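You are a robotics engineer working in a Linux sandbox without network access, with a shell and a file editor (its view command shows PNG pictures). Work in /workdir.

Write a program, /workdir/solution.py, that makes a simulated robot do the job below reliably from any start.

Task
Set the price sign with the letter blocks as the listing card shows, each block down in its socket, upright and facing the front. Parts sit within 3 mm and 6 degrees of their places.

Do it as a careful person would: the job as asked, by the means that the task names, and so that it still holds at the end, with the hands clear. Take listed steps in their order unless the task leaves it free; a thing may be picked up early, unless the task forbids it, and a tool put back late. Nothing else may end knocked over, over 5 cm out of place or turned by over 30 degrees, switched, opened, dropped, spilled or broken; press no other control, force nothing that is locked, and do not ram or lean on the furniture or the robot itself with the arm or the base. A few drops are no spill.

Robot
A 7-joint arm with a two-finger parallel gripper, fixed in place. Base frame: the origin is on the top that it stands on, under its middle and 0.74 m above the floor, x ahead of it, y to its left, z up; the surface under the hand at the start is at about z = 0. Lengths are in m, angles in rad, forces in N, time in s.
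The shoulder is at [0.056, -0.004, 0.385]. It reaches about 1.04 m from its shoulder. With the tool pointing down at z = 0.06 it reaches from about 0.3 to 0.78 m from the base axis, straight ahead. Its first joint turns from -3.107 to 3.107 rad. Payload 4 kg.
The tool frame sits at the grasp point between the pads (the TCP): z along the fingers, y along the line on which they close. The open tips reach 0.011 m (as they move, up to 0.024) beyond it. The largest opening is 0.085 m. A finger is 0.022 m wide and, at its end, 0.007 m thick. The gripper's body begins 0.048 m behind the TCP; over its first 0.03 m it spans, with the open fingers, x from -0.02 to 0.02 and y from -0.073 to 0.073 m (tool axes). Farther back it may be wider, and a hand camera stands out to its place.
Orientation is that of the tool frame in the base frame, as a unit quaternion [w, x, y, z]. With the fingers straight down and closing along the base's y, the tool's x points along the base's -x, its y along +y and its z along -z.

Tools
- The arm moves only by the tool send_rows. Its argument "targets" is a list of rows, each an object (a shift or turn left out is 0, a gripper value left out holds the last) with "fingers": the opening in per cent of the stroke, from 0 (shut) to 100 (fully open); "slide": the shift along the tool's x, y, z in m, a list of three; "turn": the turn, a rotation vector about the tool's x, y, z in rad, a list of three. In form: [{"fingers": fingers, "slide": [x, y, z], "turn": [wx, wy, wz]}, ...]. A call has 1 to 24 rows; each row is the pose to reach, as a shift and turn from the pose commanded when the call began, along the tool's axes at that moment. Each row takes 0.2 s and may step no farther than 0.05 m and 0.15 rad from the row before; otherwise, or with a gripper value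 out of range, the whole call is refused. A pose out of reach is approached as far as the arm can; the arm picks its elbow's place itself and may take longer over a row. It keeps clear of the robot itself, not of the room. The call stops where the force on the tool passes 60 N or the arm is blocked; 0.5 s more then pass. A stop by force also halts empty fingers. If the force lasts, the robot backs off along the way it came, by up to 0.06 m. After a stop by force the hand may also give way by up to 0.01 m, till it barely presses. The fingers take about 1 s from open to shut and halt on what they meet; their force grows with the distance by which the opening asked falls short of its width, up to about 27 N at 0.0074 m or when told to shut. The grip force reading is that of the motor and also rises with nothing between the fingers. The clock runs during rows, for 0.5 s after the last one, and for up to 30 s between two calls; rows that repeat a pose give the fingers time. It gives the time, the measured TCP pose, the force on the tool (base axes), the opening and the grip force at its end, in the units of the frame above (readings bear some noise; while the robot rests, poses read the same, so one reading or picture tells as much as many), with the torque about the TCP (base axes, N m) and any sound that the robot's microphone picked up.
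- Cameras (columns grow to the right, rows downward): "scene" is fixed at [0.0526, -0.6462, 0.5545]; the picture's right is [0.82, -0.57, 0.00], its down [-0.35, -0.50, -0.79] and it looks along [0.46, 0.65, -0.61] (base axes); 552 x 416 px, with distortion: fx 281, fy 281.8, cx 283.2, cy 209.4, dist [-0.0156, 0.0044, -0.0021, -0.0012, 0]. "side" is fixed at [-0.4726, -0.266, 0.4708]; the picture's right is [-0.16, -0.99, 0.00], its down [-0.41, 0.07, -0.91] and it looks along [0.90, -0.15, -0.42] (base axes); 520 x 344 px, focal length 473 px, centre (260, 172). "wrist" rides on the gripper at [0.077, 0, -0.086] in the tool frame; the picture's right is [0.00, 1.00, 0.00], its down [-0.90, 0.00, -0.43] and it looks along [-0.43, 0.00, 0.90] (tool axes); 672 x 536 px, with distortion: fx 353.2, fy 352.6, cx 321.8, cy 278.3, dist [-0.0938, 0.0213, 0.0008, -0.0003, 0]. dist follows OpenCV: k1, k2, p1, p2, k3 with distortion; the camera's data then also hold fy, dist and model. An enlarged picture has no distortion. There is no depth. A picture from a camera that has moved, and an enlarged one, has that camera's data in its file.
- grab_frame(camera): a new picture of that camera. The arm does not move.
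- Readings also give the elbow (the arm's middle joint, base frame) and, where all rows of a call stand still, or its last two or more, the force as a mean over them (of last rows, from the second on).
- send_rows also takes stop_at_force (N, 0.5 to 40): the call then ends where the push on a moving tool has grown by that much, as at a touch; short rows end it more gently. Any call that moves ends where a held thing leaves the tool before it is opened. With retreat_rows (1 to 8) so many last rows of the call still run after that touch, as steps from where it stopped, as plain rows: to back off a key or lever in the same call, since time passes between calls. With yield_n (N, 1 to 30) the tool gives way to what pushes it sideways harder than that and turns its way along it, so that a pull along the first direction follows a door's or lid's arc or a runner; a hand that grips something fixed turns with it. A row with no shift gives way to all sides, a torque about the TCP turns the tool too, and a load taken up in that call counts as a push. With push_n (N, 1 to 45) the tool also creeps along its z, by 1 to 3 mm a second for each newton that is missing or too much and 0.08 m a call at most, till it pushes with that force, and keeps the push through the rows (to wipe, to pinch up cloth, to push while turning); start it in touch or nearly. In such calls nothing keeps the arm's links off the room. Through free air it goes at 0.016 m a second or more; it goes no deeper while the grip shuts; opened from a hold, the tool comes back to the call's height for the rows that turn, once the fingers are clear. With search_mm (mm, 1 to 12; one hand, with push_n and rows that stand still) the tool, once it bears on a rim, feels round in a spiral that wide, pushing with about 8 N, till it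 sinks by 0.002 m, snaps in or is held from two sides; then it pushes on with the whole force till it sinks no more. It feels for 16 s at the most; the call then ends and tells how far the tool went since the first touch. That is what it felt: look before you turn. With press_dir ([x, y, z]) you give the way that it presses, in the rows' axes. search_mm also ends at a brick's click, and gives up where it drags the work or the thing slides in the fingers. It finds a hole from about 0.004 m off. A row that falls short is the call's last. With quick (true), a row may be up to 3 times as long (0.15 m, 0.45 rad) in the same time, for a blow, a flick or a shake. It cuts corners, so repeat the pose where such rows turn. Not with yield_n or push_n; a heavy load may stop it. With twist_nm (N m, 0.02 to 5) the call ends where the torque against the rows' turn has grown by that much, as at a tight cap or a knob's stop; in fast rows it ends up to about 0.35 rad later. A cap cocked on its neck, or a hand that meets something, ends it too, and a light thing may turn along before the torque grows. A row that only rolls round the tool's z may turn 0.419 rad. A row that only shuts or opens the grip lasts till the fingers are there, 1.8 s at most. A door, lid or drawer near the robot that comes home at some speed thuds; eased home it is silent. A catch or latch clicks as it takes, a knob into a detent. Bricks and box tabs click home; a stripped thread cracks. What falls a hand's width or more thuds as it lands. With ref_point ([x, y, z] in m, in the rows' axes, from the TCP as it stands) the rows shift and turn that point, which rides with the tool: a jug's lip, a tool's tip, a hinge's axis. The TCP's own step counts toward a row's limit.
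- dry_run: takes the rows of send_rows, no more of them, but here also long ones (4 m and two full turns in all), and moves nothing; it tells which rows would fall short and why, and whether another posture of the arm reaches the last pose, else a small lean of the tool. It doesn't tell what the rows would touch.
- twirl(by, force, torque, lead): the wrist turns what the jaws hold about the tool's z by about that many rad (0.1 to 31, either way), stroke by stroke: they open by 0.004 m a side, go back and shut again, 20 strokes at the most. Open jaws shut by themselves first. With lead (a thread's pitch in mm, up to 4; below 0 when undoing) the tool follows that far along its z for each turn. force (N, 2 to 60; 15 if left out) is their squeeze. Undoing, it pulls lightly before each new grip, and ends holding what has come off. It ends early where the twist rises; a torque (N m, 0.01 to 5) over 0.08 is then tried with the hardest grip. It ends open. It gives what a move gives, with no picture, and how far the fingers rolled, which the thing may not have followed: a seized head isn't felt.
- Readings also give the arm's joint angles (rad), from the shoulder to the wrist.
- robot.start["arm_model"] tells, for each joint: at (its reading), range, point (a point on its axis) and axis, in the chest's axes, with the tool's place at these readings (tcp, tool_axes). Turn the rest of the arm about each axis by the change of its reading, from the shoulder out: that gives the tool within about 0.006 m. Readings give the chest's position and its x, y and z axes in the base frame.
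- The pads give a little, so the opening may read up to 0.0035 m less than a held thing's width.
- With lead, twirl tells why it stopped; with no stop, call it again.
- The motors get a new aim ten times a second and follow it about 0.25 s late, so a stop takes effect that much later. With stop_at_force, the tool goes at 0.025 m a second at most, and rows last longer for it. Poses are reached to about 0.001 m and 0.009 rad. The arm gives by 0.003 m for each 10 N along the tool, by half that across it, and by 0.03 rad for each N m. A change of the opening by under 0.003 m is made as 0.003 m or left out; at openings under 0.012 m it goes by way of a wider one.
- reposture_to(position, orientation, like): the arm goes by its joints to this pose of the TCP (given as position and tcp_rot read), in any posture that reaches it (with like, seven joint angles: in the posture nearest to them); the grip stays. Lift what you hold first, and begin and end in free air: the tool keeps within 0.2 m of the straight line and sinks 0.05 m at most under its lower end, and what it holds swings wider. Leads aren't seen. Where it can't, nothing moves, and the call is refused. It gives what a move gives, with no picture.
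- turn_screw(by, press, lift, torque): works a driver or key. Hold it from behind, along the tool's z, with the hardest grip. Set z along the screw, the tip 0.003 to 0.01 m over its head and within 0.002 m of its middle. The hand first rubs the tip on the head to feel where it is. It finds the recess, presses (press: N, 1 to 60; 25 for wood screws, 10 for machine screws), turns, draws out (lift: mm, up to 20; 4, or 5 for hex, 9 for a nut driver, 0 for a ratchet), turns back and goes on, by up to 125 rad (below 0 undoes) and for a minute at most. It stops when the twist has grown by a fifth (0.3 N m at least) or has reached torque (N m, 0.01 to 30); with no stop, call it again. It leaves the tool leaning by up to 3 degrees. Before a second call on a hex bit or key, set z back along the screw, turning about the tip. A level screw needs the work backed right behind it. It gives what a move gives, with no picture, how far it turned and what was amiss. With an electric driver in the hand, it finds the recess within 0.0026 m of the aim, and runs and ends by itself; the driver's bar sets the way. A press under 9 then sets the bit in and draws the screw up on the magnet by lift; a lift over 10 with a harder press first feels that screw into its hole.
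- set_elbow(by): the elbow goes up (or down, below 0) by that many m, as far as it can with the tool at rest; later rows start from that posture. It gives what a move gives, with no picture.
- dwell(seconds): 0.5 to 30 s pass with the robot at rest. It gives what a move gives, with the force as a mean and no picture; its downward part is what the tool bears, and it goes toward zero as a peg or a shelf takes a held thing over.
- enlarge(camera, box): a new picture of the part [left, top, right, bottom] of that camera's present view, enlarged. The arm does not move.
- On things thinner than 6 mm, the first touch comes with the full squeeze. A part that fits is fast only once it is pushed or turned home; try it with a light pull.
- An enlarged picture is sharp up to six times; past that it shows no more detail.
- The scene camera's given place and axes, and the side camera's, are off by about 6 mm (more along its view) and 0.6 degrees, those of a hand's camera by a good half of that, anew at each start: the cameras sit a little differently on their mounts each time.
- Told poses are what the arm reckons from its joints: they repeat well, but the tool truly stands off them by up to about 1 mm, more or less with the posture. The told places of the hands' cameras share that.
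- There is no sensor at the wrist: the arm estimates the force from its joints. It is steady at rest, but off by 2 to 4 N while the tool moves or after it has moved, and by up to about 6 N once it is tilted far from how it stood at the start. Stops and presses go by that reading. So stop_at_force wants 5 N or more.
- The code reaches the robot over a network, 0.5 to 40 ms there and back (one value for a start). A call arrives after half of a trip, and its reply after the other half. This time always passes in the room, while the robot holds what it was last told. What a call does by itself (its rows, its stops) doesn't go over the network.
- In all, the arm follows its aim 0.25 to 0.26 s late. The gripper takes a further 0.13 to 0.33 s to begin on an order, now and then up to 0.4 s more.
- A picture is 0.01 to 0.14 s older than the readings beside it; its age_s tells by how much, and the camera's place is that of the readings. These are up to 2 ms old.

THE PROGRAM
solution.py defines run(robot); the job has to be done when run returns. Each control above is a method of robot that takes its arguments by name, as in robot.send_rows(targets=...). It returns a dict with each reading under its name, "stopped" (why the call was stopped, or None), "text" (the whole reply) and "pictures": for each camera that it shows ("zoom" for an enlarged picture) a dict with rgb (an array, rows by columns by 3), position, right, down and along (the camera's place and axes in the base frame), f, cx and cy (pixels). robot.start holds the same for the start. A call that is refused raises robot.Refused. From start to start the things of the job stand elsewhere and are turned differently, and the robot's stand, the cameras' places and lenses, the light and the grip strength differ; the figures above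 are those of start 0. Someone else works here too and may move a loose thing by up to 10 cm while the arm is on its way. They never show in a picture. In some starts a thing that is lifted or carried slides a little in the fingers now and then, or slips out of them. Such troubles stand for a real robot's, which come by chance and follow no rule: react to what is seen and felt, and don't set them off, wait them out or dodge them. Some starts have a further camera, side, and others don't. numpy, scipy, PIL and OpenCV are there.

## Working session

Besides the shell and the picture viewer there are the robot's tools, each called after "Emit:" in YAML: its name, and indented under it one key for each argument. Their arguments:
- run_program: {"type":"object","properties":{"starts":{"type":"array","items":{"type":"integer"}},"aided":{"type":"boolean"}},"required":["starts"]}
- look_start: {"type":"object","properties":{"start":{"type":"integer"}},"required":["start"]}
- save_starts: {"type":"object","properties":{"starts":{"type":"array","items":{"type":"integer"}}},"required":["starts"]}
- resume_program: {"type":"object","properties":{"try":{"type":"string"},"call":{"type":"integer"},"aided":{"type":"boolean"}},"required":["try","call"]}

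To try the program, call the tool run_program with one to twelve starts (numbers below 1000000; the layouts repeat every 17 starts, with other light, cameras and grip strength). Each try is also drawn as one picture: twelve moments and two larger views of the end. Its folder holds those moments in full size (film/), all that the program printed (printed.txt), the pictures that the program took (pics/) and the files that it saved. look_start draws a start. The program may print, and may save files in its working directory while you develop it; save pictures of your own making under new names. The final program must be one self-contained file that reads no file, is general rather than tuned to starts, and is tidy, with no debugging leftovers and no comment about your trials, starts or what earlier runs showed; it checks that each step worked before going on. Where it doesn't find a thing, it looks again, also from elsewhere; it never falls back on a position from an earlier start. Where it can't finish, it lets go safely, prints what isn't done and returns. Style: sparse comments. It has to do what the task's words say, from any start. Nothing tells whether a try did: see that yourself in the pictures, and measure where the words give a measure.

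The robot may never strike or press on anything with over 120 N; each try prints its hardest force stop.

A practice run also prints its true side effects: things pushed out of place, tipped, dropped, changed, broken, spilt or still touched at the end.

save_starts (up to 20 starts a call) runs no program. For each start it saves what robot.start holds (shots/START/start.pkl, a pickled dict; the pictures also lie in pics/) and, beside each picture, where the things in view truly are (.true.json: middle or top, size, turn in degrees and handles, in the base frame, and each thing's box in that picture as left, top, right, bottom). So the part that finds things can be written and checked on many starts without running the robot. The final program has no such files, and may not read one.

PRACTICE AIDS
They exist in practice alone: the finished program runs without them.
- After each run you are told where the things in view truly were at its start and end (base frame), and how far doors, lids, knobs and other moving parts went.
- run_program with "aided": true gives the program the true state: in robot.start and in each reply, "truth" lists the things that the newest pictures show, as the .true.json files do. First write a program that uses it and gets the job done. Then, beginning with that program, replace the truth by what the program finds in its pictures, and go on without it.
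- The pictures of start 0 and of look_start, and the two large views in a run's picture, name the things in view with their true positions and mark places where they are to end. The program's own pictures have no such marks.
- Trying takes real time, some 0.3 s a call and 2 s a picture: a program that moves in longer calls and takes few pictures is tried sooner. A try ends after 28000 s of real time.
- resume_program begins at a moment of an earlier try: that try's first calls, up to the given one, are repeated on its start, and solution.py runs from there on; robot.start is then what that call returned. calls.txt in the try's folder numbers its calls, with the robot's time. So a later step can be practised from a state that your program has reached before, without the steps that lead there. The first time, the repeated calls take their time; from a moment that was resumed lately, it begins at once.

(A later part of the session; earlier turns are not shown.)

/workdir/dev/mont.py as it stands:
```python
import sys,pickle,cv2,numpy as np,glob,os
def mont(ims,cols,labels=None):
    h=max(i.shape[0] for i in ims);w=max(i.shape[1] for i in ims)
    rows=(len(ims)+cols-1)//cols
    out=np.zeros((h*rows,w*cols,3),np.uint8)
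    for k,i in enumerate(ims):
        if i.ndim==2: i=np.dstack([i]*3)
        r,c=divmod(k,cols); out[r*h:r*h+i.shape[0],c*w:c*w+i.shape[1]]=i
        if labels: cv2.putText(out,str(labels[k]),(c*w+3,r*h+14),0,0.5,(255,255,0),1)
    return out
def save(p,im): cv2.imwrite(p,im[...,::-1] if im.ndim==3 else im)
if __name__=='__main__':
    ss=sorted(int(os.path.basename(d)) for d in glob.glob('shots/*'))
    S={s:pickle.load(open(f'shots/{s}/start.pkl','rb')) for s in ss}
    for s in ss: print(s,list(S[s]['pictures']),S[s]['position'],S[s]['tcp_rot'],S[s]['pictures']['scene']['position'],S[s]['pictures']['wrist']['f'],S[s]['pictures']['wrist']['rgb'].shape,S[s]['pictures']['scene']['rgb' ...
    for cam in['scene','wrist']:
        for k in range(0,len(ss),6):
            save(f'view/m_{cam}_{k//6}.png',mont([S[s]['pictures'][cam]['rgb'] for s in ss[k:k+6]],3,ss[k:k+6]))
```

```bash
cd /workdir; ls; wc -l src/*.py; cat dev/mk.sh; cat src/f_watch.py
```

```text
__pycache__
dev
log.txt
pics
runs
shots
solution.py
src
start0
view
  202 src/a_geom.py
  245 src/b_view.py
  446 src/bb_read.py
  139 src/c_arm.py
  121 src/d_eyes.py
  126 src/e_plan.py
  266 src/f_watch.py
  376 src/g_job.py
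 1921 total
#!/bin/bash
cd /workdir; cat src/*.py "$@" > solution.py; python3 -m py_compile solution.py && wc -l solution.py
# ---------------------------------------------------------------- keeping track of things

class Watch(Room):
    """Finds the sign, the card and the blocks, and follows them when they move."""

    def __init__(self, robot):
        super().__init__(robot)
        self.glyphs = {}
        self.homes = {}
        self.last_seen = {}
        self.unsearched = {}

    def toward(self, x, y):
        """A side to look from, in the sign's axes."""
        return self.sign[:3, :3] @ np.array([x, y, 1.0])

    def on_sign(self, block):
        return (np.abs(carry(inv(self.sign), block.T[:3, 3])[:2]) < SIGN).all()

    def occupant(self, socket):
        return next((b for b in self.blocks if b.socket == socket), None)

    def goal(self, key):
        return self.homes[key] if key in self.homes else seat(self.sign, key)

    def is_set(self, key):
        block = self.block_for(key) if key in self.homes else self.occupant(key)
        if block is None or not block.sure or not block.shows(key):
            return False
        distance, angle = apart(block.T, self.goal(key))
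        return distance < 0.04 and angle < 0.4 and upright(block.T)

    def block_for(self, key):
        free = [b for b in self.blocks if b.shows(key) and (b.socket in (None, key) or not self.is_set(b.socket))]
        return max(free, key=lambda b: b.scores[key], default=None)

    def note_spares(self):
        """Remembers the blocks that the sign doesn't need, to set them up again should one be knocked."""
        known = [self.block_for(key) for key in self.glyphs]
        for block in self.blocks:
            glyph = block not in known and upright(block.T) and not self.on_sign(block) and block.label(LABELS[0])[1]
            if glyph:
                key = ("spare", len(self.homes))
                self.glyphs[key], self.homes[key], self.last_seen[key] = glyph, block.T, block.T[:3, 3]
                block.scores, block.sure = {key: 1.0}, True

    def drop_phantoms(self):
        """With every block accounted for, a nameless one on the sign was a trick of the light."""
        known = [self.block_for(key) for key in self.glyphs]
        if self.homes and None not in known:
            self.blocks = [b for b in self.blocks if b in known or not self.on_sign(b)]

    def sign_model(self):
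        return sign_edges([b.socket for b in self.blocks if b.socket])

    def move_sign(self, T):
        for block in filter(self.on_sign, self.blocks):
            block.T = T @ inv(self.sign) @ block.T
        self.sign = T

    def swung_to(self, point):
        """The hand at that point with its last joint as it is."""
        arm = self.arm
        swing = arm.bearing(point) - arm.bearing(arm.aim[:3, 3])
        return arm.into_reach(pose(point, turn(UP * swing) @ arm.aim[:3, :3]))

    def rough_sign(self):
        """Where the sign may be: by the pictures from where the hand is, then with the hand swung to either side."""
        arm = self.arm
        ahead = arm.aim[:3, 3]
        for camera in sorted(self.robot.start["pictures"], key=("scene", "wrist", "side").index):
            yield from wooden_places(View(self.robot.grab_frame(camera=camera)["pictures"][camera]), ahead)
        for swing in (0, -0.5, 0.5):
            spot = arm.shoulder * [1, 1, 0] + turn(UP * (arm.bearing(ahead) + swing)) @ [0.3, 0, 0.42]
            arm.follow(arm.line(arm.aim, self.swung_to(spot)))
            yield from wooden_places(self.snap(), spot)

    def sight_in(self):
        """Looks at the sign from three sides to learn how the hand's camera truly sits."""
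        model, views, seen = sign_edges(), [], []
        self.card = placed(span((-1, 1), (0.18, 1), (0, 2)), self.sign)
        for yaw, back in ((np.pi / 2, 0.15), (0, 0), (-np.pi / 2, -0.5)):
            if self.go_look(self.sign[:3, 3] + UP * 0.045, 0.23, self.toward(0, back), heading(self.sign) + yaw):
                view = self.snap(corners(shifted(self.sign, UP * 0.022), [0.125, 0.09, 0.022]))
                T = sign_near(view, model, [self.sign])
                if T is not None:
                    views.append(view)
                    seen.append(T)
        if len(views) < 2:
            return False
        self.sign = calibrate(views, seen, model, self.sign, self.mount)
        return all(fit([view], model, self.sign, [0.001], NOTHING)[1] > 0.75 for view in views)

    def find_sign(self):
        arm = self.arm
        arm.follow(arm.line(arm.aim, shifted(arm.aim, UP * (0.37 - arm.aim[2, 3]))), STROKE)
        for place in self.rough_sign():
            if 0.25 < norm(place[:2, 3]) < 0.8:
                arm.follow(arm.line(arm.aim, self.swung_to(place[:3, 3] + UP * 0.35)))
                arm.unwind()
                for _ in range(3):
                    self.mount[:] = np.eye(4)
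                    self.sign = spot_sign(self.snap(), place[:3, 3], sign_edges())
                    if self.sign is None:
                        break
                    if self.sight_in():
                        return
                    self.go_look(self.sign[:3, 3] + UP * 0.045, 0.38)
        raise Stuck("the sign was not found")

    def find_sign_again(self):
        self.go(self.arm.line(self.arm.aim, self.arm.into_reach(shifted(self.arm.aim, UP * 0.06))))
        for distance, x, y in ((0.36, 0, 0), (0.42, 0, -0.4), (0.42, 0.3, 0), (0.42, -0.3, 0)):
            if self.go_look(self.sign[:3, 3] + UP * 0.045, distance, self.toward(x, y)):
                found = spot_sign(self.snap(), self.sign[:3, 3], self.sign_model())
                if found is not None:
                    return self.move_sign(found)
        raise Stuck("the sign was not found again")

    def sign_stayed(self, view):
        """Refines the sign's pose where the view shows enough of it; False if it isn't there."""
        model, blockers = self.sign_model(), joined(block_box(b.T) for b in self.blocks if not b.socket)
        level = shifted(self.sign, -UP * self.sign[2, 3])
        T, share, count = fit([view], model, level, (0.003, 0.0015, 0.001), blockers, NEARLY_STILL)
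        if count < 40:
            return True
        if share < 0.8:
            far = fit([view], model, level, (0.01, 0.006, 0.003, 0.0015, 0.001), blockers)
            T, share, _ = far if far[1] > share + 0.1 else (T, share, count)
        if share > 0.62:
            self.move_sign(T)
        return share > 0.62

    def read_listing(self):
        for x, distance in ((0, 0.45), (0, 0.55), (-0.15, 0.5), (0.15, 0.5)):
            if self.go_look(carry(self.sign, [x, 0.26, 0.11]), distance, self.toward(0, -1.25),
                            heading(self.sign) - np.pi / 2):
                card = find_card(self.snap(), self.sign @ pose(EY * 0.2))
                if card is not None:
                    cells = np.concatenate([corners(card @ cell(s), [0.04, 0.05, 0]) for s in SOCKETS])
                    glyphs = read_card(self.snap(cells), card)
                    if glyphs:
                        self.glyphs, self.card = glyphs, card_boxes(card)
                        return
        raise Stuck("the listing card could not be read")

    def survey(self):
        """Finds the boards from high up and looks over each, from above and from the front."""
        self.go_look(self.sign[:3, 3] + UP * 0.045, 0.45, self.toward(0, -0.2), heading(self.sign) - np.pi / 2)
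        found = patches(self.snap(), is_green, self.sign[:3, 3] + UP * BOARD_TOP, 0.6, 0.003)
        self.boards = joined(box(T[:3, 3], [*(half + 0.003), BOARD_TOP], T[:3, :3])
                             for area, T, half in found if area > 0.008)
        for board, side in itertools.product(self.boards, (UP, self.toward(0, -0.5))):
            self.look_over(board[:3], side)

    def look_over(self, place, side=UP):
        target = np.array([*place[:2], 0.048])
        return self.observe(target, 0.12) if self.go_look(target, 0.26, side) else None

    def observe(self, centre, half):
        """Brings what is known round a place up to date with a new picture."""
        view = self.snap(corners(pose([*centre[:2], 0.04]), [half, half, 0.04]))
        at_sign = norm((centre - self.sign[:3, 3])[:2]) < 0.13
        if at_sign and not self.sign_stayed(view):
            self.find_sign_again()
            raise Stuck("the sign has been moved")

        def off_centre(T):
            return norm((T[:3, 3] - centre)[:2])

        doubtful = []
        for block in [b for b in self.blocks if off_centre(b.T) < 1.42 * half and (at_sign or not b.socket)]:
            T, share = fit_block(view, block.T, self.solids(block), (0.003, 0.002, 0.001)[bool(block.socket):])
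            if share is None:
                continue
            still = apart(T, block.T)[0] < 0.0025 + 0.02 * off_centre(block.T)
            if share < CLEARLY or (block.socket and not still):
                self.blocks.remove(block)
                if share > HARDLY and still and (block.scores or len(block.sights) > 1):
                    doubtful.append(block)
            elif not block.socket:
                block.T = T
        self.blocks += [b for b in doubtful if b.socket]
        for socket in SOCKETS:
            T = seat(self.sign, socket)
            if at_sign and off_centre(T) < 1.42 * half and clearance(block_box(T), self.block_boxes()) > -0.002:
                found = block_at(view, T, self.solids())
                if found is not None and apart(found, T)[0] < 0.002:
                    self.blocks.append(Block(T, socket))
        self.blocks += map(Block, spot_blocks(view, centre, half, self.sign, joined([self.solids(), self.card])))
        self.blocks += [b for b in doubtful if not b.socket and clearance(block_box(b.T), self.block_boxes()) > -0.002]
        for block in [b for b in self.blocks if off_centre(b.T) < 1.42 * half]:
            if not block.sure:
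                block.read(view, self.solids(block), self.glyphs)
            self.last_seen.update({key: block.T[:3, 3] for key in self.glyphs if block.shows(key)})
        return view

    def examine(self, block, key):
        """Looks at a block from its corners until its way round is clear, or that it isn't the one sought."""
        block.examined.add(key)
        level = max(block.T[:3, :3].T, key=lambda axis: norm(axis[:2]))
        sides = [turn(UP * (k + 0.5) * np.pi / 2) @ level + UP * 1.1 for k in range(4)]
        sides.sort(key=lambda side: -side @ self.toward(0, -1))
        for side in (sides[k] for k in (0, 3, 1, 2)):
            if block.sure or block not in self.blocks or block.scores.get(key, 1) < 0.8:
                return
            if self.go_look(block.T[:3, 3], 0.22, side, but=block, leeway=0.55):
                self.observe(block.T[:3, 3], 0.06)

    def comb(self, place, thorough, recentre=True):
        """Looks at a place from three sides and keeps the new blocks that all views agree on, however they lean."""
        known = list(self.blocks)
        views = [self.look_over(place)]
        if not thorough and all(b in known for b in self.blocks):
            return
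        views += [self.look_over(place, self.toward(x, -0.3)) for x in (0.6, -0.6)]
        views = [view for view in views if view]
        doubtful = [b for b in self.blocks
                    if b not in known and agreement(views, b.T, self.solids(b), 0.0022)[0] < CLEARLY]
        self.blocks = [b for b in self.blocks if b not in doubtful]
        for _ in range(2 * (len(views) > 1)):
            T = leaning_block(views, place, 0.11, self.solids(), joined([STAND, self.card, self.block_boxes()]))
            if T is None:
                break
            block = Block(T)
            for view in views:
                block.read(view, self.solids(), self.glyphs)
            self.blocks.append(block)
        for block in doubtful if recentre else ():
            if clearance(block_box(block.T), self.block_boxes()) > -0.002:
                self.comb(block.T[:3, 3], True, recentre=False)

    def search(self, key):
        """Looks ever farther from where a block was last seen, going on where it was interrupted."""
        start = self.last_seen.get(key, self.sign[:3, 3])
        tiles = [carry(self.sign, [x, y, 0]) for x in np.arange(-3, 4) * 0.16 for y in (-0.2, -0.04, 0.12)]
        tiles.sort(key=lambda p: norm((p - start)[:2]))
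        glances = [(p, False) for p in tiles[:6]]
        looks = self.unsearched.setdefault(key, [(start, True), *glances, *((p, True) for p in tiles)])
        while looks and not self.block_for(key):
            self.comb(*looks.pop(0))
            for block in sorted(self.blocks, key=lambda b: norm(b.T[:3, 3] - start)):
                if not self.block_for(key) and key not in block.examined:
                    self.examine(block, key)
            for block in self.blocks:
                # A fallen block that hides its glyphs is taken for the lost one until it has been moved and read.
                if not (self.block_for(key) or upright(block.T) or any(map(block.shows, self.glyphs))):
                    block.scores = {key: 1.0}
        del self.unsearched[key]
        return self.block_for(key) is not None

    def free_spot(self):
        """A bare place on the table before the sign."""
        spots = [carry(self.sign, [x, y, 0]) * [1, 1, 0] for y in (-0.14, -0.17, -0.2)
                 for x in (0, -0.04, 0.04, -0.08, 0.08, -0.12, 0.12)]
        things = joined([self.card, self.boards, self.solids()])
        spots = [(p, gap) for p in spots if (gap := clearance(box(p, [0.02, 0.02, 0.1]), things, 0.05)) > 0.02]
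        for x in (0, 0.4, -0.4):
            if spots and self.go_look(carry(self.sign, [0, -0.17, 0.045]), 0.28, self.toward(x, 0)):
                view = self.snap()
                costs = [roughness(view, p, 0.04) + 3 * (0.05 - gap) + 0.002 * k for k, (p, gap) in enumerate(spots)]
                if min(costs) < 0.3:
                    return spots[np.argmin(costs)][0]
        raise Stuck("no free place to set a block down")
```

```bash
cd /workdir; cat src/g_job.py
```

```text
# ---------------------------------------------------------------- the job

TRIES = 18
ENTERED = 0.007


class Job(Watch):
    def __init__(self, robot):
        super().__init__(robot)
        self.troubles = (Stuck, robot.Refused, ValueError, cv2.error)
        self.tries = Counter()
        self.setbacks = Counter()
        self.falls = []
        self.width = 0.0
        self.glyph_print = None

    def holds(self):
        return self.held is not None and abs(self.arm.opening - self.width) < 0.005

    def check_hold(self):
        if self.held is not None and not self.holds():
            raise Stuck("the block slipped out")

    def feel_down(self, tool, stride=0.005, force=8):
        """Moves slowly to a pose, allowing for the arm's present lag; True if something stopped the hand."""
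        lag = (self.arm.tool - self.arm.aim)[:3, 3] * [1, 1, 0]
        stopped = self.arm.move(shifted(tool, -lag), stride, stop_at_force=force) is not None
        self.check_hold()
        return stopped

    def pick(self, block, plan):
        arm, grasp = self.arm, plan.grasp
        self.travel(backed_off(plan.pick.tool), plan.pick.opening)
        self.observe(block.T[:3, 3], 0.06)
        tool = block.T @ grasp.pose
        distance, angle = apart(tool, plan.pick.tool)
        if block not in self.blocks or distance > 0.006 or angle > 0.15:
            raise Stuck("the block is no longer where it was")
        if sweep_gap(self.load(plan.pick.opening), tool, -tool[:3, 2] * HOVER, self.obstacles(block)) < 0:
            raise Stuck("something is in the fingers' way")
        self.go(arm.line(arm.aim, backed_off(tool, 0.03), 0.02))
        if self.feel_down(tool) and apart(arm.tool, tool)[0] > 0.003:
            block.shunned.append(tool)
            raise Stuck("the fingers met something")
        view = self.snap(corners(block.T, BLOCK + 0.012))
        T, share = fit_block(view, block.T, self.solids(block), (0.002, 0.0015, 0.001), NEARLY_STILL)
        if share is not None and share < HARDLY:
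            raise Stuck("the block is not between the fingers")
        self.glyph_print = take_print(view, T)
        # Closing centres the block and squares it to the pads.
        in_hand = inv(grasp.pose)
        in_hand[[0, 2], 3] = (inv(arm.tool) @ T)[[0, 2], 3]
        arm.grip(0)
        self.held, self.in_hand, self.width = block, in_hand, grasp.width
        self.blocks.remove(block)
        if not self.holds():
            block.shunned.append(tool)
            raise Stuck("the fingers missed the block")
        self.go(arm.line(arm.aim, shifted(arm.aim, plan.lift), 0.015))

    def measure_hold(self, view=None):
        """Finds how the block now sits between the pads."""
        if self.glyph_print:
            tool = self.arm.tool
            view = view or self.snap(corners(tool @ self.in_hand, BLOCK + 0.012))
            T, match = follow_print(view, tool @ self.in_hand, tool[:3, :3], *self.glyph_print)
            if match > 0.7:
                self.in_hand = inv(tool) @ T

    def tool_for(self, target, above=0.0):
        return shifted(target, UP * above) @ inv(self.in_hand)

    def take_aim(self, socket):
        """Measures the held block and the sign in one picture; False if the sign has been moved."""
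        target = seat(self.sign, socket)
        view = self.snap(np.concatenate([corners(self.arm.tool @ self.in_hand, BLOCK + 0.012),
                                         corners(shifted(target, -UP * 0.007), [0.06, 0.06, 0])]))
        self.measure_hold(view)
        view.hand = placed(self.load(), self.arm.tool)
        return self.sign_stayed(view)

    def fits_at(self, target, opening):
        tool, obstacles = self.tool_for(target), self.obstacles()
        hand = joined([hand_boxes(self.width), hand_boxes(opening)])
        return (self.arm.reaches(tool) and sweep_gap(hand_boxes(self.width), tool, UP * 0.05, obstacles) > 0.0005
                and sweep_gap(hand, tool, -tool[:3, 2] * HOVER, obstacles) > 0.0005)

    def height_over(self, target):
        return (self.arm.tool @ self.in_hand)[2, 3] - target[2, 3]

    def work_in(self, target, search_mm):
        """From a touch on the rim: a light push with a small wiggle, then a feel round for the hole."""
        arm, highest = self.arm, SOCKET_DEPTH + 0.005

        def height():
            self.check_hold()
            return self.height_over(target)

        def push(poses, **options):
            arm.follow(poses, push_n=9, press_dir=(-arm.aim[2, :3]).tolist(), **options)

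        if 0.003 < height() < highest:
            push([shifted(arm.aim, turn(UP * k * np.pi / 3) @ EX * 0.001 * (2 < k < 10)) for k in range(13)])
        if ENTERED < height() < highest:
            # Feeling round with a block that is in already would drag the sign along.
            push([arm.aim] * 5)
            self.measure_hold()
        if ENTERED < height() < highest:
            push([arm.aim] * 3, search_mm=search_mm)
        if 0.002 < height() <= ENTERED:
            self.feel_down(shifted(arm.aim, -UP * (height() + 0.002)), 0.003, 6)
        return height() <= ENTERED

    def insert(self, socket, opening):
        arm = self.arm

        def over_seat(height=None):
            target = seat(self.sign, socket)
            return self.tool_for(target, CARRY - underside(target) if height is None else height)

        for search_mm in (4, 5, 6, 7):
            self.travel(over_seat())
            if not self.take_aim(socket):
                self.find_sign_again()
                continue
            if not self.fits_at(seat(self.sign, socket), opening):
                break
            if apart(arm.aim, over_seat())[0] > 0.002:
                self.go(arm.line(arm.aim, over_seat(), 0.01))
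            if not self.feel_down(over_seat(SOCKET_DEPTH + 0.009)) and self.take_aim(socket):
                for above in (0.005, 0.003):
                    self.feel_down(over_seat(SOCKET_DEPTH + above), 0.002)
                self.feel_down(over_seat(-0.003), 0.003, 6)
                if self.work_in(seat(self.sign, socket), search_mm):
                    return self.release(seat(self.sign, socket), opening, socket)
            self.go(arm.line(arm.aim, shifted(arm.aim, UP * (over_seat()[2, 3] - arm.aim[2, 3])), 0.01))
        self.tries[socket] += TRIES // 4
        raise Stuck("the block did not go into its socket")

    def set_down(self, target, opening):
        self.travel(self.tool_for(target, CARRY - underside(target)))
        self.measure_hold()
        if not self.fits_at(target, opening):
            raise Stuck("the block has shifted in the fingers")
        if not self.feel_down(self.tool_for(target, 0.008)):
            self.feel_down(self.tool_for(target, -0.004), 0.003, 6)
        if self.height_over(target) > 0.006:
            self.go(self.arm.line(self.arm.aim, shifted(self.arm.aim, UP * 0.04), 0.01))
            raise Stuck("something lies where the block was to go")
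        self.release(target, opening)

    def release(self, target, opening, socket=None):
        block, self.held = self.held, None
        block.T, block.socket, block.sights, block.shunned, block.examined = target, socket, [], [], set()
        self.arm.grip(opening)
        self.blocks.append(block)
        self.go(self.arm.line(self.arm.aim, self.arm.into_reach(backed_off(self.arm.aim)), 0.015))
        self.observe(target[:3, 3], 0.05)

    def withdraw(self):
        """Takes the hand up and away from whatever it is near."""
        arm = self.arm
        rise = 0.12 - arm.aim[2, 3]
        if rise > 0.01:
            ways = [UP * rise, -arm.aim[:3, 2] * rise / max(-arm.aim[2, 2], 0.5)]
            if self.held is None:
                ways.reverse()
            gaps = [sweep_gap(self.load(), shifted(arm.aim, way / 4), way * 0.75, self.obstacles()) for way in ways]
            way = ways[np.argmax(np.round(gaps, 3))]
            arm.follow([arm.into_reach(T) for T in arm.line(arm.aim, shifted(arm.aim, way), 0.015)])

    def put_aside(self):
        """Sets the held block on the bare table in whichever way the grip allows."""
        opening = self.width + 0.009
        options = [(self.tool_for(T)[2, 2] + 0.1 * abs(self.arm.roll(self.tool_for(T))) - upright(T), T)
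                   for T in resting_poses(self.free_spot(), heading(self.sign)) if self.fits_at(T, opening)]
        if not options:
            raise Stuck("the block can't be set down")
        self.set_down(min(options, key=lambda o: o[0])[1], opening)

    def recover(self):
        """Frees the hand after a step went wrong."""
        for _ in range(3):
            try:
                if self.held is not None and not self.holds():
                    place, lost, self.held = self.arm.tool[:3, 3], self.held, None
                    self.last_seen.update({key: place for key in self.glyphs if lost.shows(key)})
                    self.falls.append(place)
                    self.arm.grip(max(self.arm.opening + 0.008, 0.03))
                self.withdraw()
                if self.held is not None:
                    self.put_aside()
                return
            except self.troubles:
                pass
        if self.held is not None:
            self.held = None
            self.feel_down(shifted(self.arm.aim, -UP * self.arm.aim[2, 3]), force=6)
            self.arm.grip(self.width + 0.012)
            self.withdraw()

    def reachable(self, plan):
        arm, pick, put = self.arm, plan.pick.tool, plan.put.tool
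        over_put = shifted(put, UP * (CARRY - underside(plan.target)))
        poses = [backed_off(pick), pick, shifted(pick, plan.lift), over_put, put]
        legs = [[arm.into_reach(T) for T in arm.line(A, B)] for A, B in itertools.pairwise(poses)]
        way = self.route(poses[0], plan.pick.opening)
        return way and arm.can_follow(way, *legs)

    def direct_plan(self, key, block, more=NOTHING, start=None):
        """The way from where a block is, or from `start`, to where it belongs."""
        start, goal = block.T if start is None else start, self.goal(key)
        others = self.block_boxes(block)
        shifts = itertools.product((0, -0.012, 0.012) if key in self.homes else (0,), repeat=2)
        targets = [(goal @ pose([x, y, 0]), 50 * np.hypot(x, y)) for x, y in shifts]
        targets = [t for t in targets if sweep_gap(block_box(t[0]), np.eye(4), UP * 0.05, others) > 0.002]
        if not upright(start) and key in SOCKETS:
            return None
        return best_plan(self.arm, block, start, targets, joined([self.obstacles(block), more]), key in SOCKETS)

    def stopover_plan(self, key, block, spot):
        """A move to a spot on the bare table that takes a block a step further."""
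        poses = list(resting_poses(spot, heading(self.sign)))

        def cheapest(start, targets):
            return best_plan(self.arm, block, start, targets, self.obstacles(block), False)

        if not block.sure:
            return cheapest(block.T, [(T, 0) for T in poses])
        in_the_way = self.on_sign(block) or not upright(block.T)
        standing = [(T, onward.cost if onward else 6) for T in filter(upright, poses)
                    if (onward := self.direct_plan(key, block, start=T)) or in_the_way]
        plan = cheapest(block.T, standing)
        if plan or not in_the_way:
            return plan
        # Whether a lying block can be stood up depends only on where its top points.
        lying = [T for T in poses if not upright(T)]
        onward = [cheapest(T, standing) for T in lying[:HEADINGS]]
        return cheapest(block.T, [(T, p.cost if p else 15) for T, p in zip(lying, itertools.cycle(onward))])

    def urgency(self, key, keys):
        """How much harder a block gets once its neighbours are in; fallen and unclear blocks come first."""
        block = self.block_for(key)
        if not upright(block.T) or self.on_sign(block) or not block.sure or key in self.homes:
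            return 10 + (key in SOCKETS)
        neighbours = joined(block_box(self.goal(other)) for other in keys if other != key)
        now, later = (self.direct_plan(key, block, more) for more in (NOTHING, neighbours))
        if now is None:
            return -1
        return min(later.cost if later else 9, 5) - now.cost + 0.1 * (key[0] == "front")

    def move(self, key, aside=False):
        """One move for a block: to its place if a grasp allows, else to the table. False if there is no grasp."""
        block, spot = self.block_for(key), None
        for _ in range(6):
            plan = self.direct_plan(key, block) if block.sure and not aside else None
            to_socket = plan is not None and key in SOCKETS
            if plan is None:
                spot = self.free_spot() if spot is None else spot
                plan = self.stopover_plan(key, block, spot)
            if plan is None:
                break
            if self.reachable(plan):
                self.setbacks.clear()
                self.unsearched.clear()
                self.pick(block, plan)
                if to_socket:
                    self.insert(key, plan.put.opening)
                else:
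                    self.set_down(plan.target, plan.put.opening)
                return True
            block.shunned.append(plan.pick.tool)
        block.shunned = []
        return False

    def hindrances(self, block):
        """The keys of the fewest neighbours that keep the hand from a block."""
        near = {key: other for key in sorted(self.glyphs, key=self.is_set)
                if (other := self.block_for(key)) not in (None, block) and apart(other.T, block.T)[0] < 0.1}
        for keys in (keys for count in range(3) for keys in itertools.combinations(near, count)):
            if best_plan(self.arm, block, block.T, [(block.T, 0)], self.obstacles(block, *map(near.get, keys)), False):
                yield from keys
                if len(keys) != 1:
                    return

    def handle(self, key):
        block = self.block_for(key)
        if not block.sure and key not in block.examined:
            return self.examine(block, key)
        self.setbacks[key] += 1
        self.straighten()
        if self.move(key):
            return
        for other in self.hindrances(block):
            self.tries[other] += 1
            if self.tries[other] < TRIES // 2 and self.move(other, aside=self.is_set(other)):
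                return
        self.look_over(block.T[:3, 3], turn(UP * 2.4 * self.tries[key]) @ [0.5, 0, 1])
        raise Stuck("no grasp for the block")

    def inspect(self):
        """Reads the sign from the front, as a customer would, and looks over the boards if something fell."""
        for board in self.boards if self.falls else ():
            self.look_over(board[:3], self.toward(0, -0.3))
        if self.go_look(self.sign[:3, 3] + UP * 0.05, 0.26, self.toward(0, -0.7), heading(self.sign) - np.pi / 2):
            view = self.observe(self.sign[:3, 3], 0.11)
            for block in filter(self.on_sign, self.blocks):
                fresh = Block(block.T)
                fresh.read(view, self.solids(block), self.glyphs)
                if fresh.sure:
                    block.T, block.scores, block.sure = fresh.T, fresh.scores, True

    def undone(self):
        for key in self.homes:
            block = self.block_for(key)
            # A spare block that somebody else has shifted stays where it is.
            if block and block.sure and upright(block.T) and not self.falls and not self.tries[key]:
                self.homes[key] = block.T
        return [key for key in self.glyphs if not self.is_set(key)]

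    def step(self, keys):
        for key in keys:
            if self.block_for(key) is None:
                if not self.search(key):
                    self.tries[key] += TRIES // 2
                self.tries[key] += key in SOCKETS or bool(self.falls)
                return
        if not self.falls:
            self.note_spares()
        self.drop_phantoms()
        key = max(keys, key=lambda k: self.urgency(k, keys) - 20 * self.setbacks[k])
        self.tries[key] += 1
        self.handle(key)

    def begin(self):
        for tries_left in (2, 1, 0):
            try:
                self.find_sign()
                self.read_listing()
                return self.survey()
            except self.troubles:
                if not tries_left:
                    raise
                self.blocks = []

    def work(self):
        self.begin()
        inspected = False
        for _ in range(TRIES * len(SOCKETS)):
            try:
                keys = [key for key in self.undone() if self.tries[key] < TRIES]
                if keys:
                    inspected = False
                    self.step(keys)
                elif inspected:
                    return
                else:
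                    self.inspect()
                    inspected = True
            except self.troubles as trouble:
                print(f"Looking again: {trouble}.")
                self.recover()


def run(robot):
    job = Job(robot)
    try:
        job.work()
    except job.troubles as trouble:
        print(f"Stopped: {trouble}.")
    job.recover()
    undone = job.undone() if job.glyphs else SOCKETS
    for row, place in undone:
        print("Not done: a spare block is not back." if row == "spare" else f"Not done: {row} row, place {place + 1}.")
    if not undone:
        print("The sign is set as the card shows.")
```

```bash
cd /workdir; python3 dev/ov.py 3 runs/021_start64/192_obs.pkl runs/021_start64/232_obs.pkl runs/021_start59/157_obs.pkl; cat dev/ov.py; cat dev/tail.py
```

```text
import sys,time; sys.path.insert(0,'/workdir/dev'); sys.path.insert(0,'/workdir')
from mont import *
import os; os.chdir('/tmp'); from solution import *; os.chdir('/workdir')
def load(f):
    d=pickle.load(open(f,'rb')); return d,View(d['pic'],d['mount'],d['hand'])
def draw(im,v,T,c):
    try: P=block_edges(T,v.eye)[0]
    except Exception: return
    for p in v.project(P): cv2.circle(im,tuple(np.round(p).astype(int)),1,c,-1)
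if __name__=='__main__':
    ims=[]
    for f in sys.argv[2:]:
        d,v=load(f); im=v.picture['rgb'].copy()
        for T in d['blocks']: draw(im,v,T,(255,0,0))
        if 'found' in d: draw(im,v,d['tool']@d['held'],(0,0,255)); draw(im,v,d['tool']@d['found'],(0,255,0))
        for p in v.project(sign_edges(SOCKETS)(d['sign'],v.eye)[0]): cv2.circle(im,tuple(np.round(p).astype(int)),1,(0,255,255),-1)
        ims.append(im)
    save('view/m.png',mont(ims,int(sys.argv[1]),[os.path.basename(f) for f in sys.argv[2:]]))
def picture(f):
    import json
    d=json.load(open(f[:-4]+'.json')); d={k:(np.array(v) if isinstance(v,list) else v) for k,v in d.items()}; d['rgb']=cv2.imread(f)[...,::-1].copy(); return d


# ---- development harness
import pickle, time, traceback
LOG = open('log.txt', 'w')
TXT = dict(zip(SOCKETS, 'JACKETXS$18'))
CLK = [0.0, 0, None]
def log(*a): print('%6.1f #%d' % (CLK[0], CLK[1]), *a, file=LOG, flush=True)
def mm(v): return np.round(np.asarray(v) * 1000, 1).tolist()
TXT.update({('spare', k): 'abcdefghijklm'[k] for k in range(13)})
def bname(b): return ''.join(TXT[s] for s in TXT if b.shows(s)) or '?'
class Spy:
    def __init__(s, r): s.r = r; s.Refused = r.Refused; s.start = r.start
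    def __getattr__(s, k):
        def f(**kw):
            try: r = getattr(s.r, k)(**kw)
            except s.r.Refused as e: log('REFUSED', k, str(e)[:200]); raise
            CLK[1] += 1; CLK[0] = r.get('clock', CLK[0])
            if r.get('truth') and r.get('pictures'): CLK[2] = r['truth']
            if k == 'dry_run':
                if 'fall short' in r['text']: log('DRY', r['text'][:260].replace('\n', ' '))
                return r
            if r.get('stopped'): log('STOP', r['stopped'].replace('stopped in row ', '').replace('the force on the tool changed by as much as was asked', 'touch').split(';')[0], 'F', r.get('wrist_force'), mm(r['position']))
            for l in r['text'].split('\n'):
                if 'hardest' in l or 'sound' in l or 'heard' in l: log('TEXT', l[:150])
            if 'push_n' in kw: log('PUSH', kw.get('search_mm'), mm(r['position']), r.get('wrist_force'))
            q = r.get('joint angles')
            if q and (abs(q[2]) > 1.45 or abs(q[6]) > 2.9 or abs(q[4]) > 2): log('JOINTS', q)
            return r
        return f
def traced(cls, name, before=None, after=None):
    f = getattr(cls, name)
    def g(self, *a, **k):
        if before: log(name, before(self, *a, **k))
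        try: r = f(self, *a, **k)
        except Stuck as e:
            if name in ('step', 'inspect', 'survey', 'put_aside'): log('STUCK', name, e)
            raise
        if after: log(name, '->', after(self, r, *a, **k))
        return r
    setattr(cls, name, g)
def true_near(p):
    if not CLK[2]: return None
    return min((t for t in CLK[2] if t['name'].endswith('block')), key=lambda t: norm(p - t['centre']), default=None)
def keep(job, name, view, **kw):
    pickle.dump(dict(pic=view.picture, mount=job.mount.copy(), hand=view.hand, tool=job.arm.tool, sign=job.sign, truth=CLK[2], glyphs=job.glyphs,
                     blocks=[b.T for b in job.blocks], **kw), open(f'{CLK[1]:03d}_{name}.pkl', 'wb'))
_obs = Watch.observe
def observe(self, centre, half):
    old = list(self.blocks); oldT = [b.T for b in old]
    v = _obs(self, centre, half)
    gone = [b for b in old if b not in self.blocks]; new = [b for b in self.blocks if b not in old]
    if gone or new:
        log('observe', mm(centre), 'gone', [(bname(b), mm(b.T[:3, 3])) for b in gone], 'new',
            ' '.join('%s%s%s(%.0f,%.0f,%.0f)%.2f' % (bname(b), '' if b.sure else '~', '' if abs(b.T[2, 2]) > .9 else '_', *b.T[:3, 3] * 1e3, max(b.scores.values(), default=0)) for b in new))
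    if gone or new or half > 0.1: keep(self, 'obs', v, centre=centre, half=half, before=oldT)
    return v
Watch.observe = observe
_mh = Job.measure_hold
def measure_hold(self, view=None):
    view = view or self.snap(corners(self.arm.tool @ self.in_hand, BLOCK + 0.012))
    old = self.in_hand; _mh(self, view); d = self.in_hand[:3, 3] - old[:3, 3]
    rot = turn_vector(self.in_hand[:3, :3] @ old[:3, :3].T); T = self.arm.tool @ self.in_hand; t = true_near(T[:3, 3])
    log('  hold d', mm(d), 'rot', mm(rot), 'SAME' if self.in_hand is old else '', '' if t is None else ('err', mm((T[:3, 3] - t['centre']) @ self.arm.tool[:3, :3]), t['tilt'], 'true', mm(carry(inv(self.arm.tool), t['centre']))))
    if self.in_hand is old or norm(d) > 0.002 or norm(rot) > 0.05: keep(self, 'hold', view, held=old, found=self.in_hand, gp=self.glyph_print)
Job.measure_hold = measure_hold
_ex = Watch.examine
def examine(self, b, k):
    n = CLK[1]; was = bname(b); _ex(self, b, k)
    if CLK[1] > n: log('examine', TXT[k], was, mm(b.T[:3, 3]), '->', bname(b), b.sure, round(max(b.scores.values(), default=0), 2), b in self.blocks)
Watch.examine = examine
_fb = fit_block
def fit_block(view, T, blockers, reaches=(0.002, 0.001), freedom=LEVEL):
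    if freedom is NEARLY_STILL and KEEP: keep(JOB[0], 'pre', view, T=T, blockers=blockers)
    return _fb(view, T, blockers, reaches, freedom)
KEEP = False
_tp = take_print
JOB = [None]
def take_print(view, T):
    t = true_near(T[:3, 3]); tool = JOB[0].arm.tool
    if t is not None: log('  pre', mm(carry(inv(tool), T[:3, 3])), 'true', mm(carry(inv(tool), t['centre'])), 'up', mm(tool[2, :3]))
    return _tp(view, T)
_ji = Job.__init__
def ji(self, robot): JOB[0] = self; _ji(self, robot)
Job.__init__ = ji
_ss = Watch.sign_stayed
def sign_stayed(self, view):
    old = self.sign
    if KEEP and self.held is not None: keep(self, 'aim', view, filled=[b.socket for b in self.blocks if b.socket], held=self.in_hand)
    r = _ss(self, view)
    if not r or apart(old, self.sign)[0] > 0.0012: log('  sign', r, mm(self.sign[:3, 3] - old[:3, 3]), mm(heading(self.sign) - heading(old)))
    if not r: keep(self, 'sign', view)
    return r
Watch.sign_stayed = sign_stayed
traced(Job, 'step'); traced(Job, 'survey'); traced(Job, 'inspect', lambda s: ''); traced(Job, 'put_aside', lambda s: '')
traced(Watch, 'find_sign', None, lambda s, r: (mm(s.sign[:3, 3]), round(np.degrees(heading(s.sign)), 1), mm(s.mount[:3, 3])))
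traced(Watch, 'find_sign_again', lambda s: '', lambda s, r: (mm(s.sign[:3, 3]), round(np.degrees(heading(s.sign)), 1)))
traced(Watch, 'search', lambda s, k: TXT[k], lambda s, r, k: r)
traced(Watch, 'examine', None, None)
traced(Watch, 'note_spares', None, lambda s, r: [(TXT[k], np.round(T[:2, 3] * 1e3).tolist()) for k, T in s.homes.items()])
traced(Watch, 'free_spot', None, lambda s, r: mm(r))
traced(Job, 'pick', lambda s, b, p: '%s %s c%.2f tilt %.0f>%.0f roll %.0f>%.0f w%.0f' % (bname(b), 'to %s %s' % (np.round(p.target[:3, 3] * 1e3).astype(int).tolist(), 'up' if upright(p.target) else 'LYING'), p.cost, np.degrees(np.arccos(-p.pick.tool[2, 2])), np.degrees(np.arccos(-p.put.tool[2, 2])), np.degrees(s.arm.roll(p.pick.tool)), np.degrees(s.arm.roll(p.put.tool)), p.grasp.width * 1e3))
traced(Job, 'release', lambda s, T, o, k=None: 'off %s' % mm(((s.arm.tool @ s.in_hand)[:3, 3] - T[:3, 3]) @ s.sign[:3, :3]))
_run = run
def run(robot):
    t = time.time()
    try: _run(Spy(robot))
    except Exception: log(traceback.format_exc()); raise
    finally: log('END real %.0f' % (time.time() - t))
LIMIT = [1700]
_st = Job.step
def step(self, keys):
    if CLK[0] > LIMIT[0]: log('TIME LIMIT'); self.tries.update({k: 99 for k in keys}); return
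    return _st(self, keys)
Job.step = step
_lb = leaning_block
def leaning_block(views, centre, half, solids, explained):
    T = _lb(views, centre, half, solids, explained)
    if T is not None:
        t = true_near(T[:3, 3]); log('  leaning', mm(T[:3, 3]), 'tilt', round(np.degrees(np.arccos(abs(T[2, 2])))), t and (t['name'], mm(T[:3, 3] - t['centre']), t['tilt']))
    return T
traced(Watch, "comb", lambda s, p, t, **k: (np.round(p[:2] * 1e3).tolist(), t, k))
_hi = Job.hindrances
def hindrances(self, b):
    for k in _hi(self, b): log('hindrance', TXT[k]); yield k
Job.hindrances = hindrances
```

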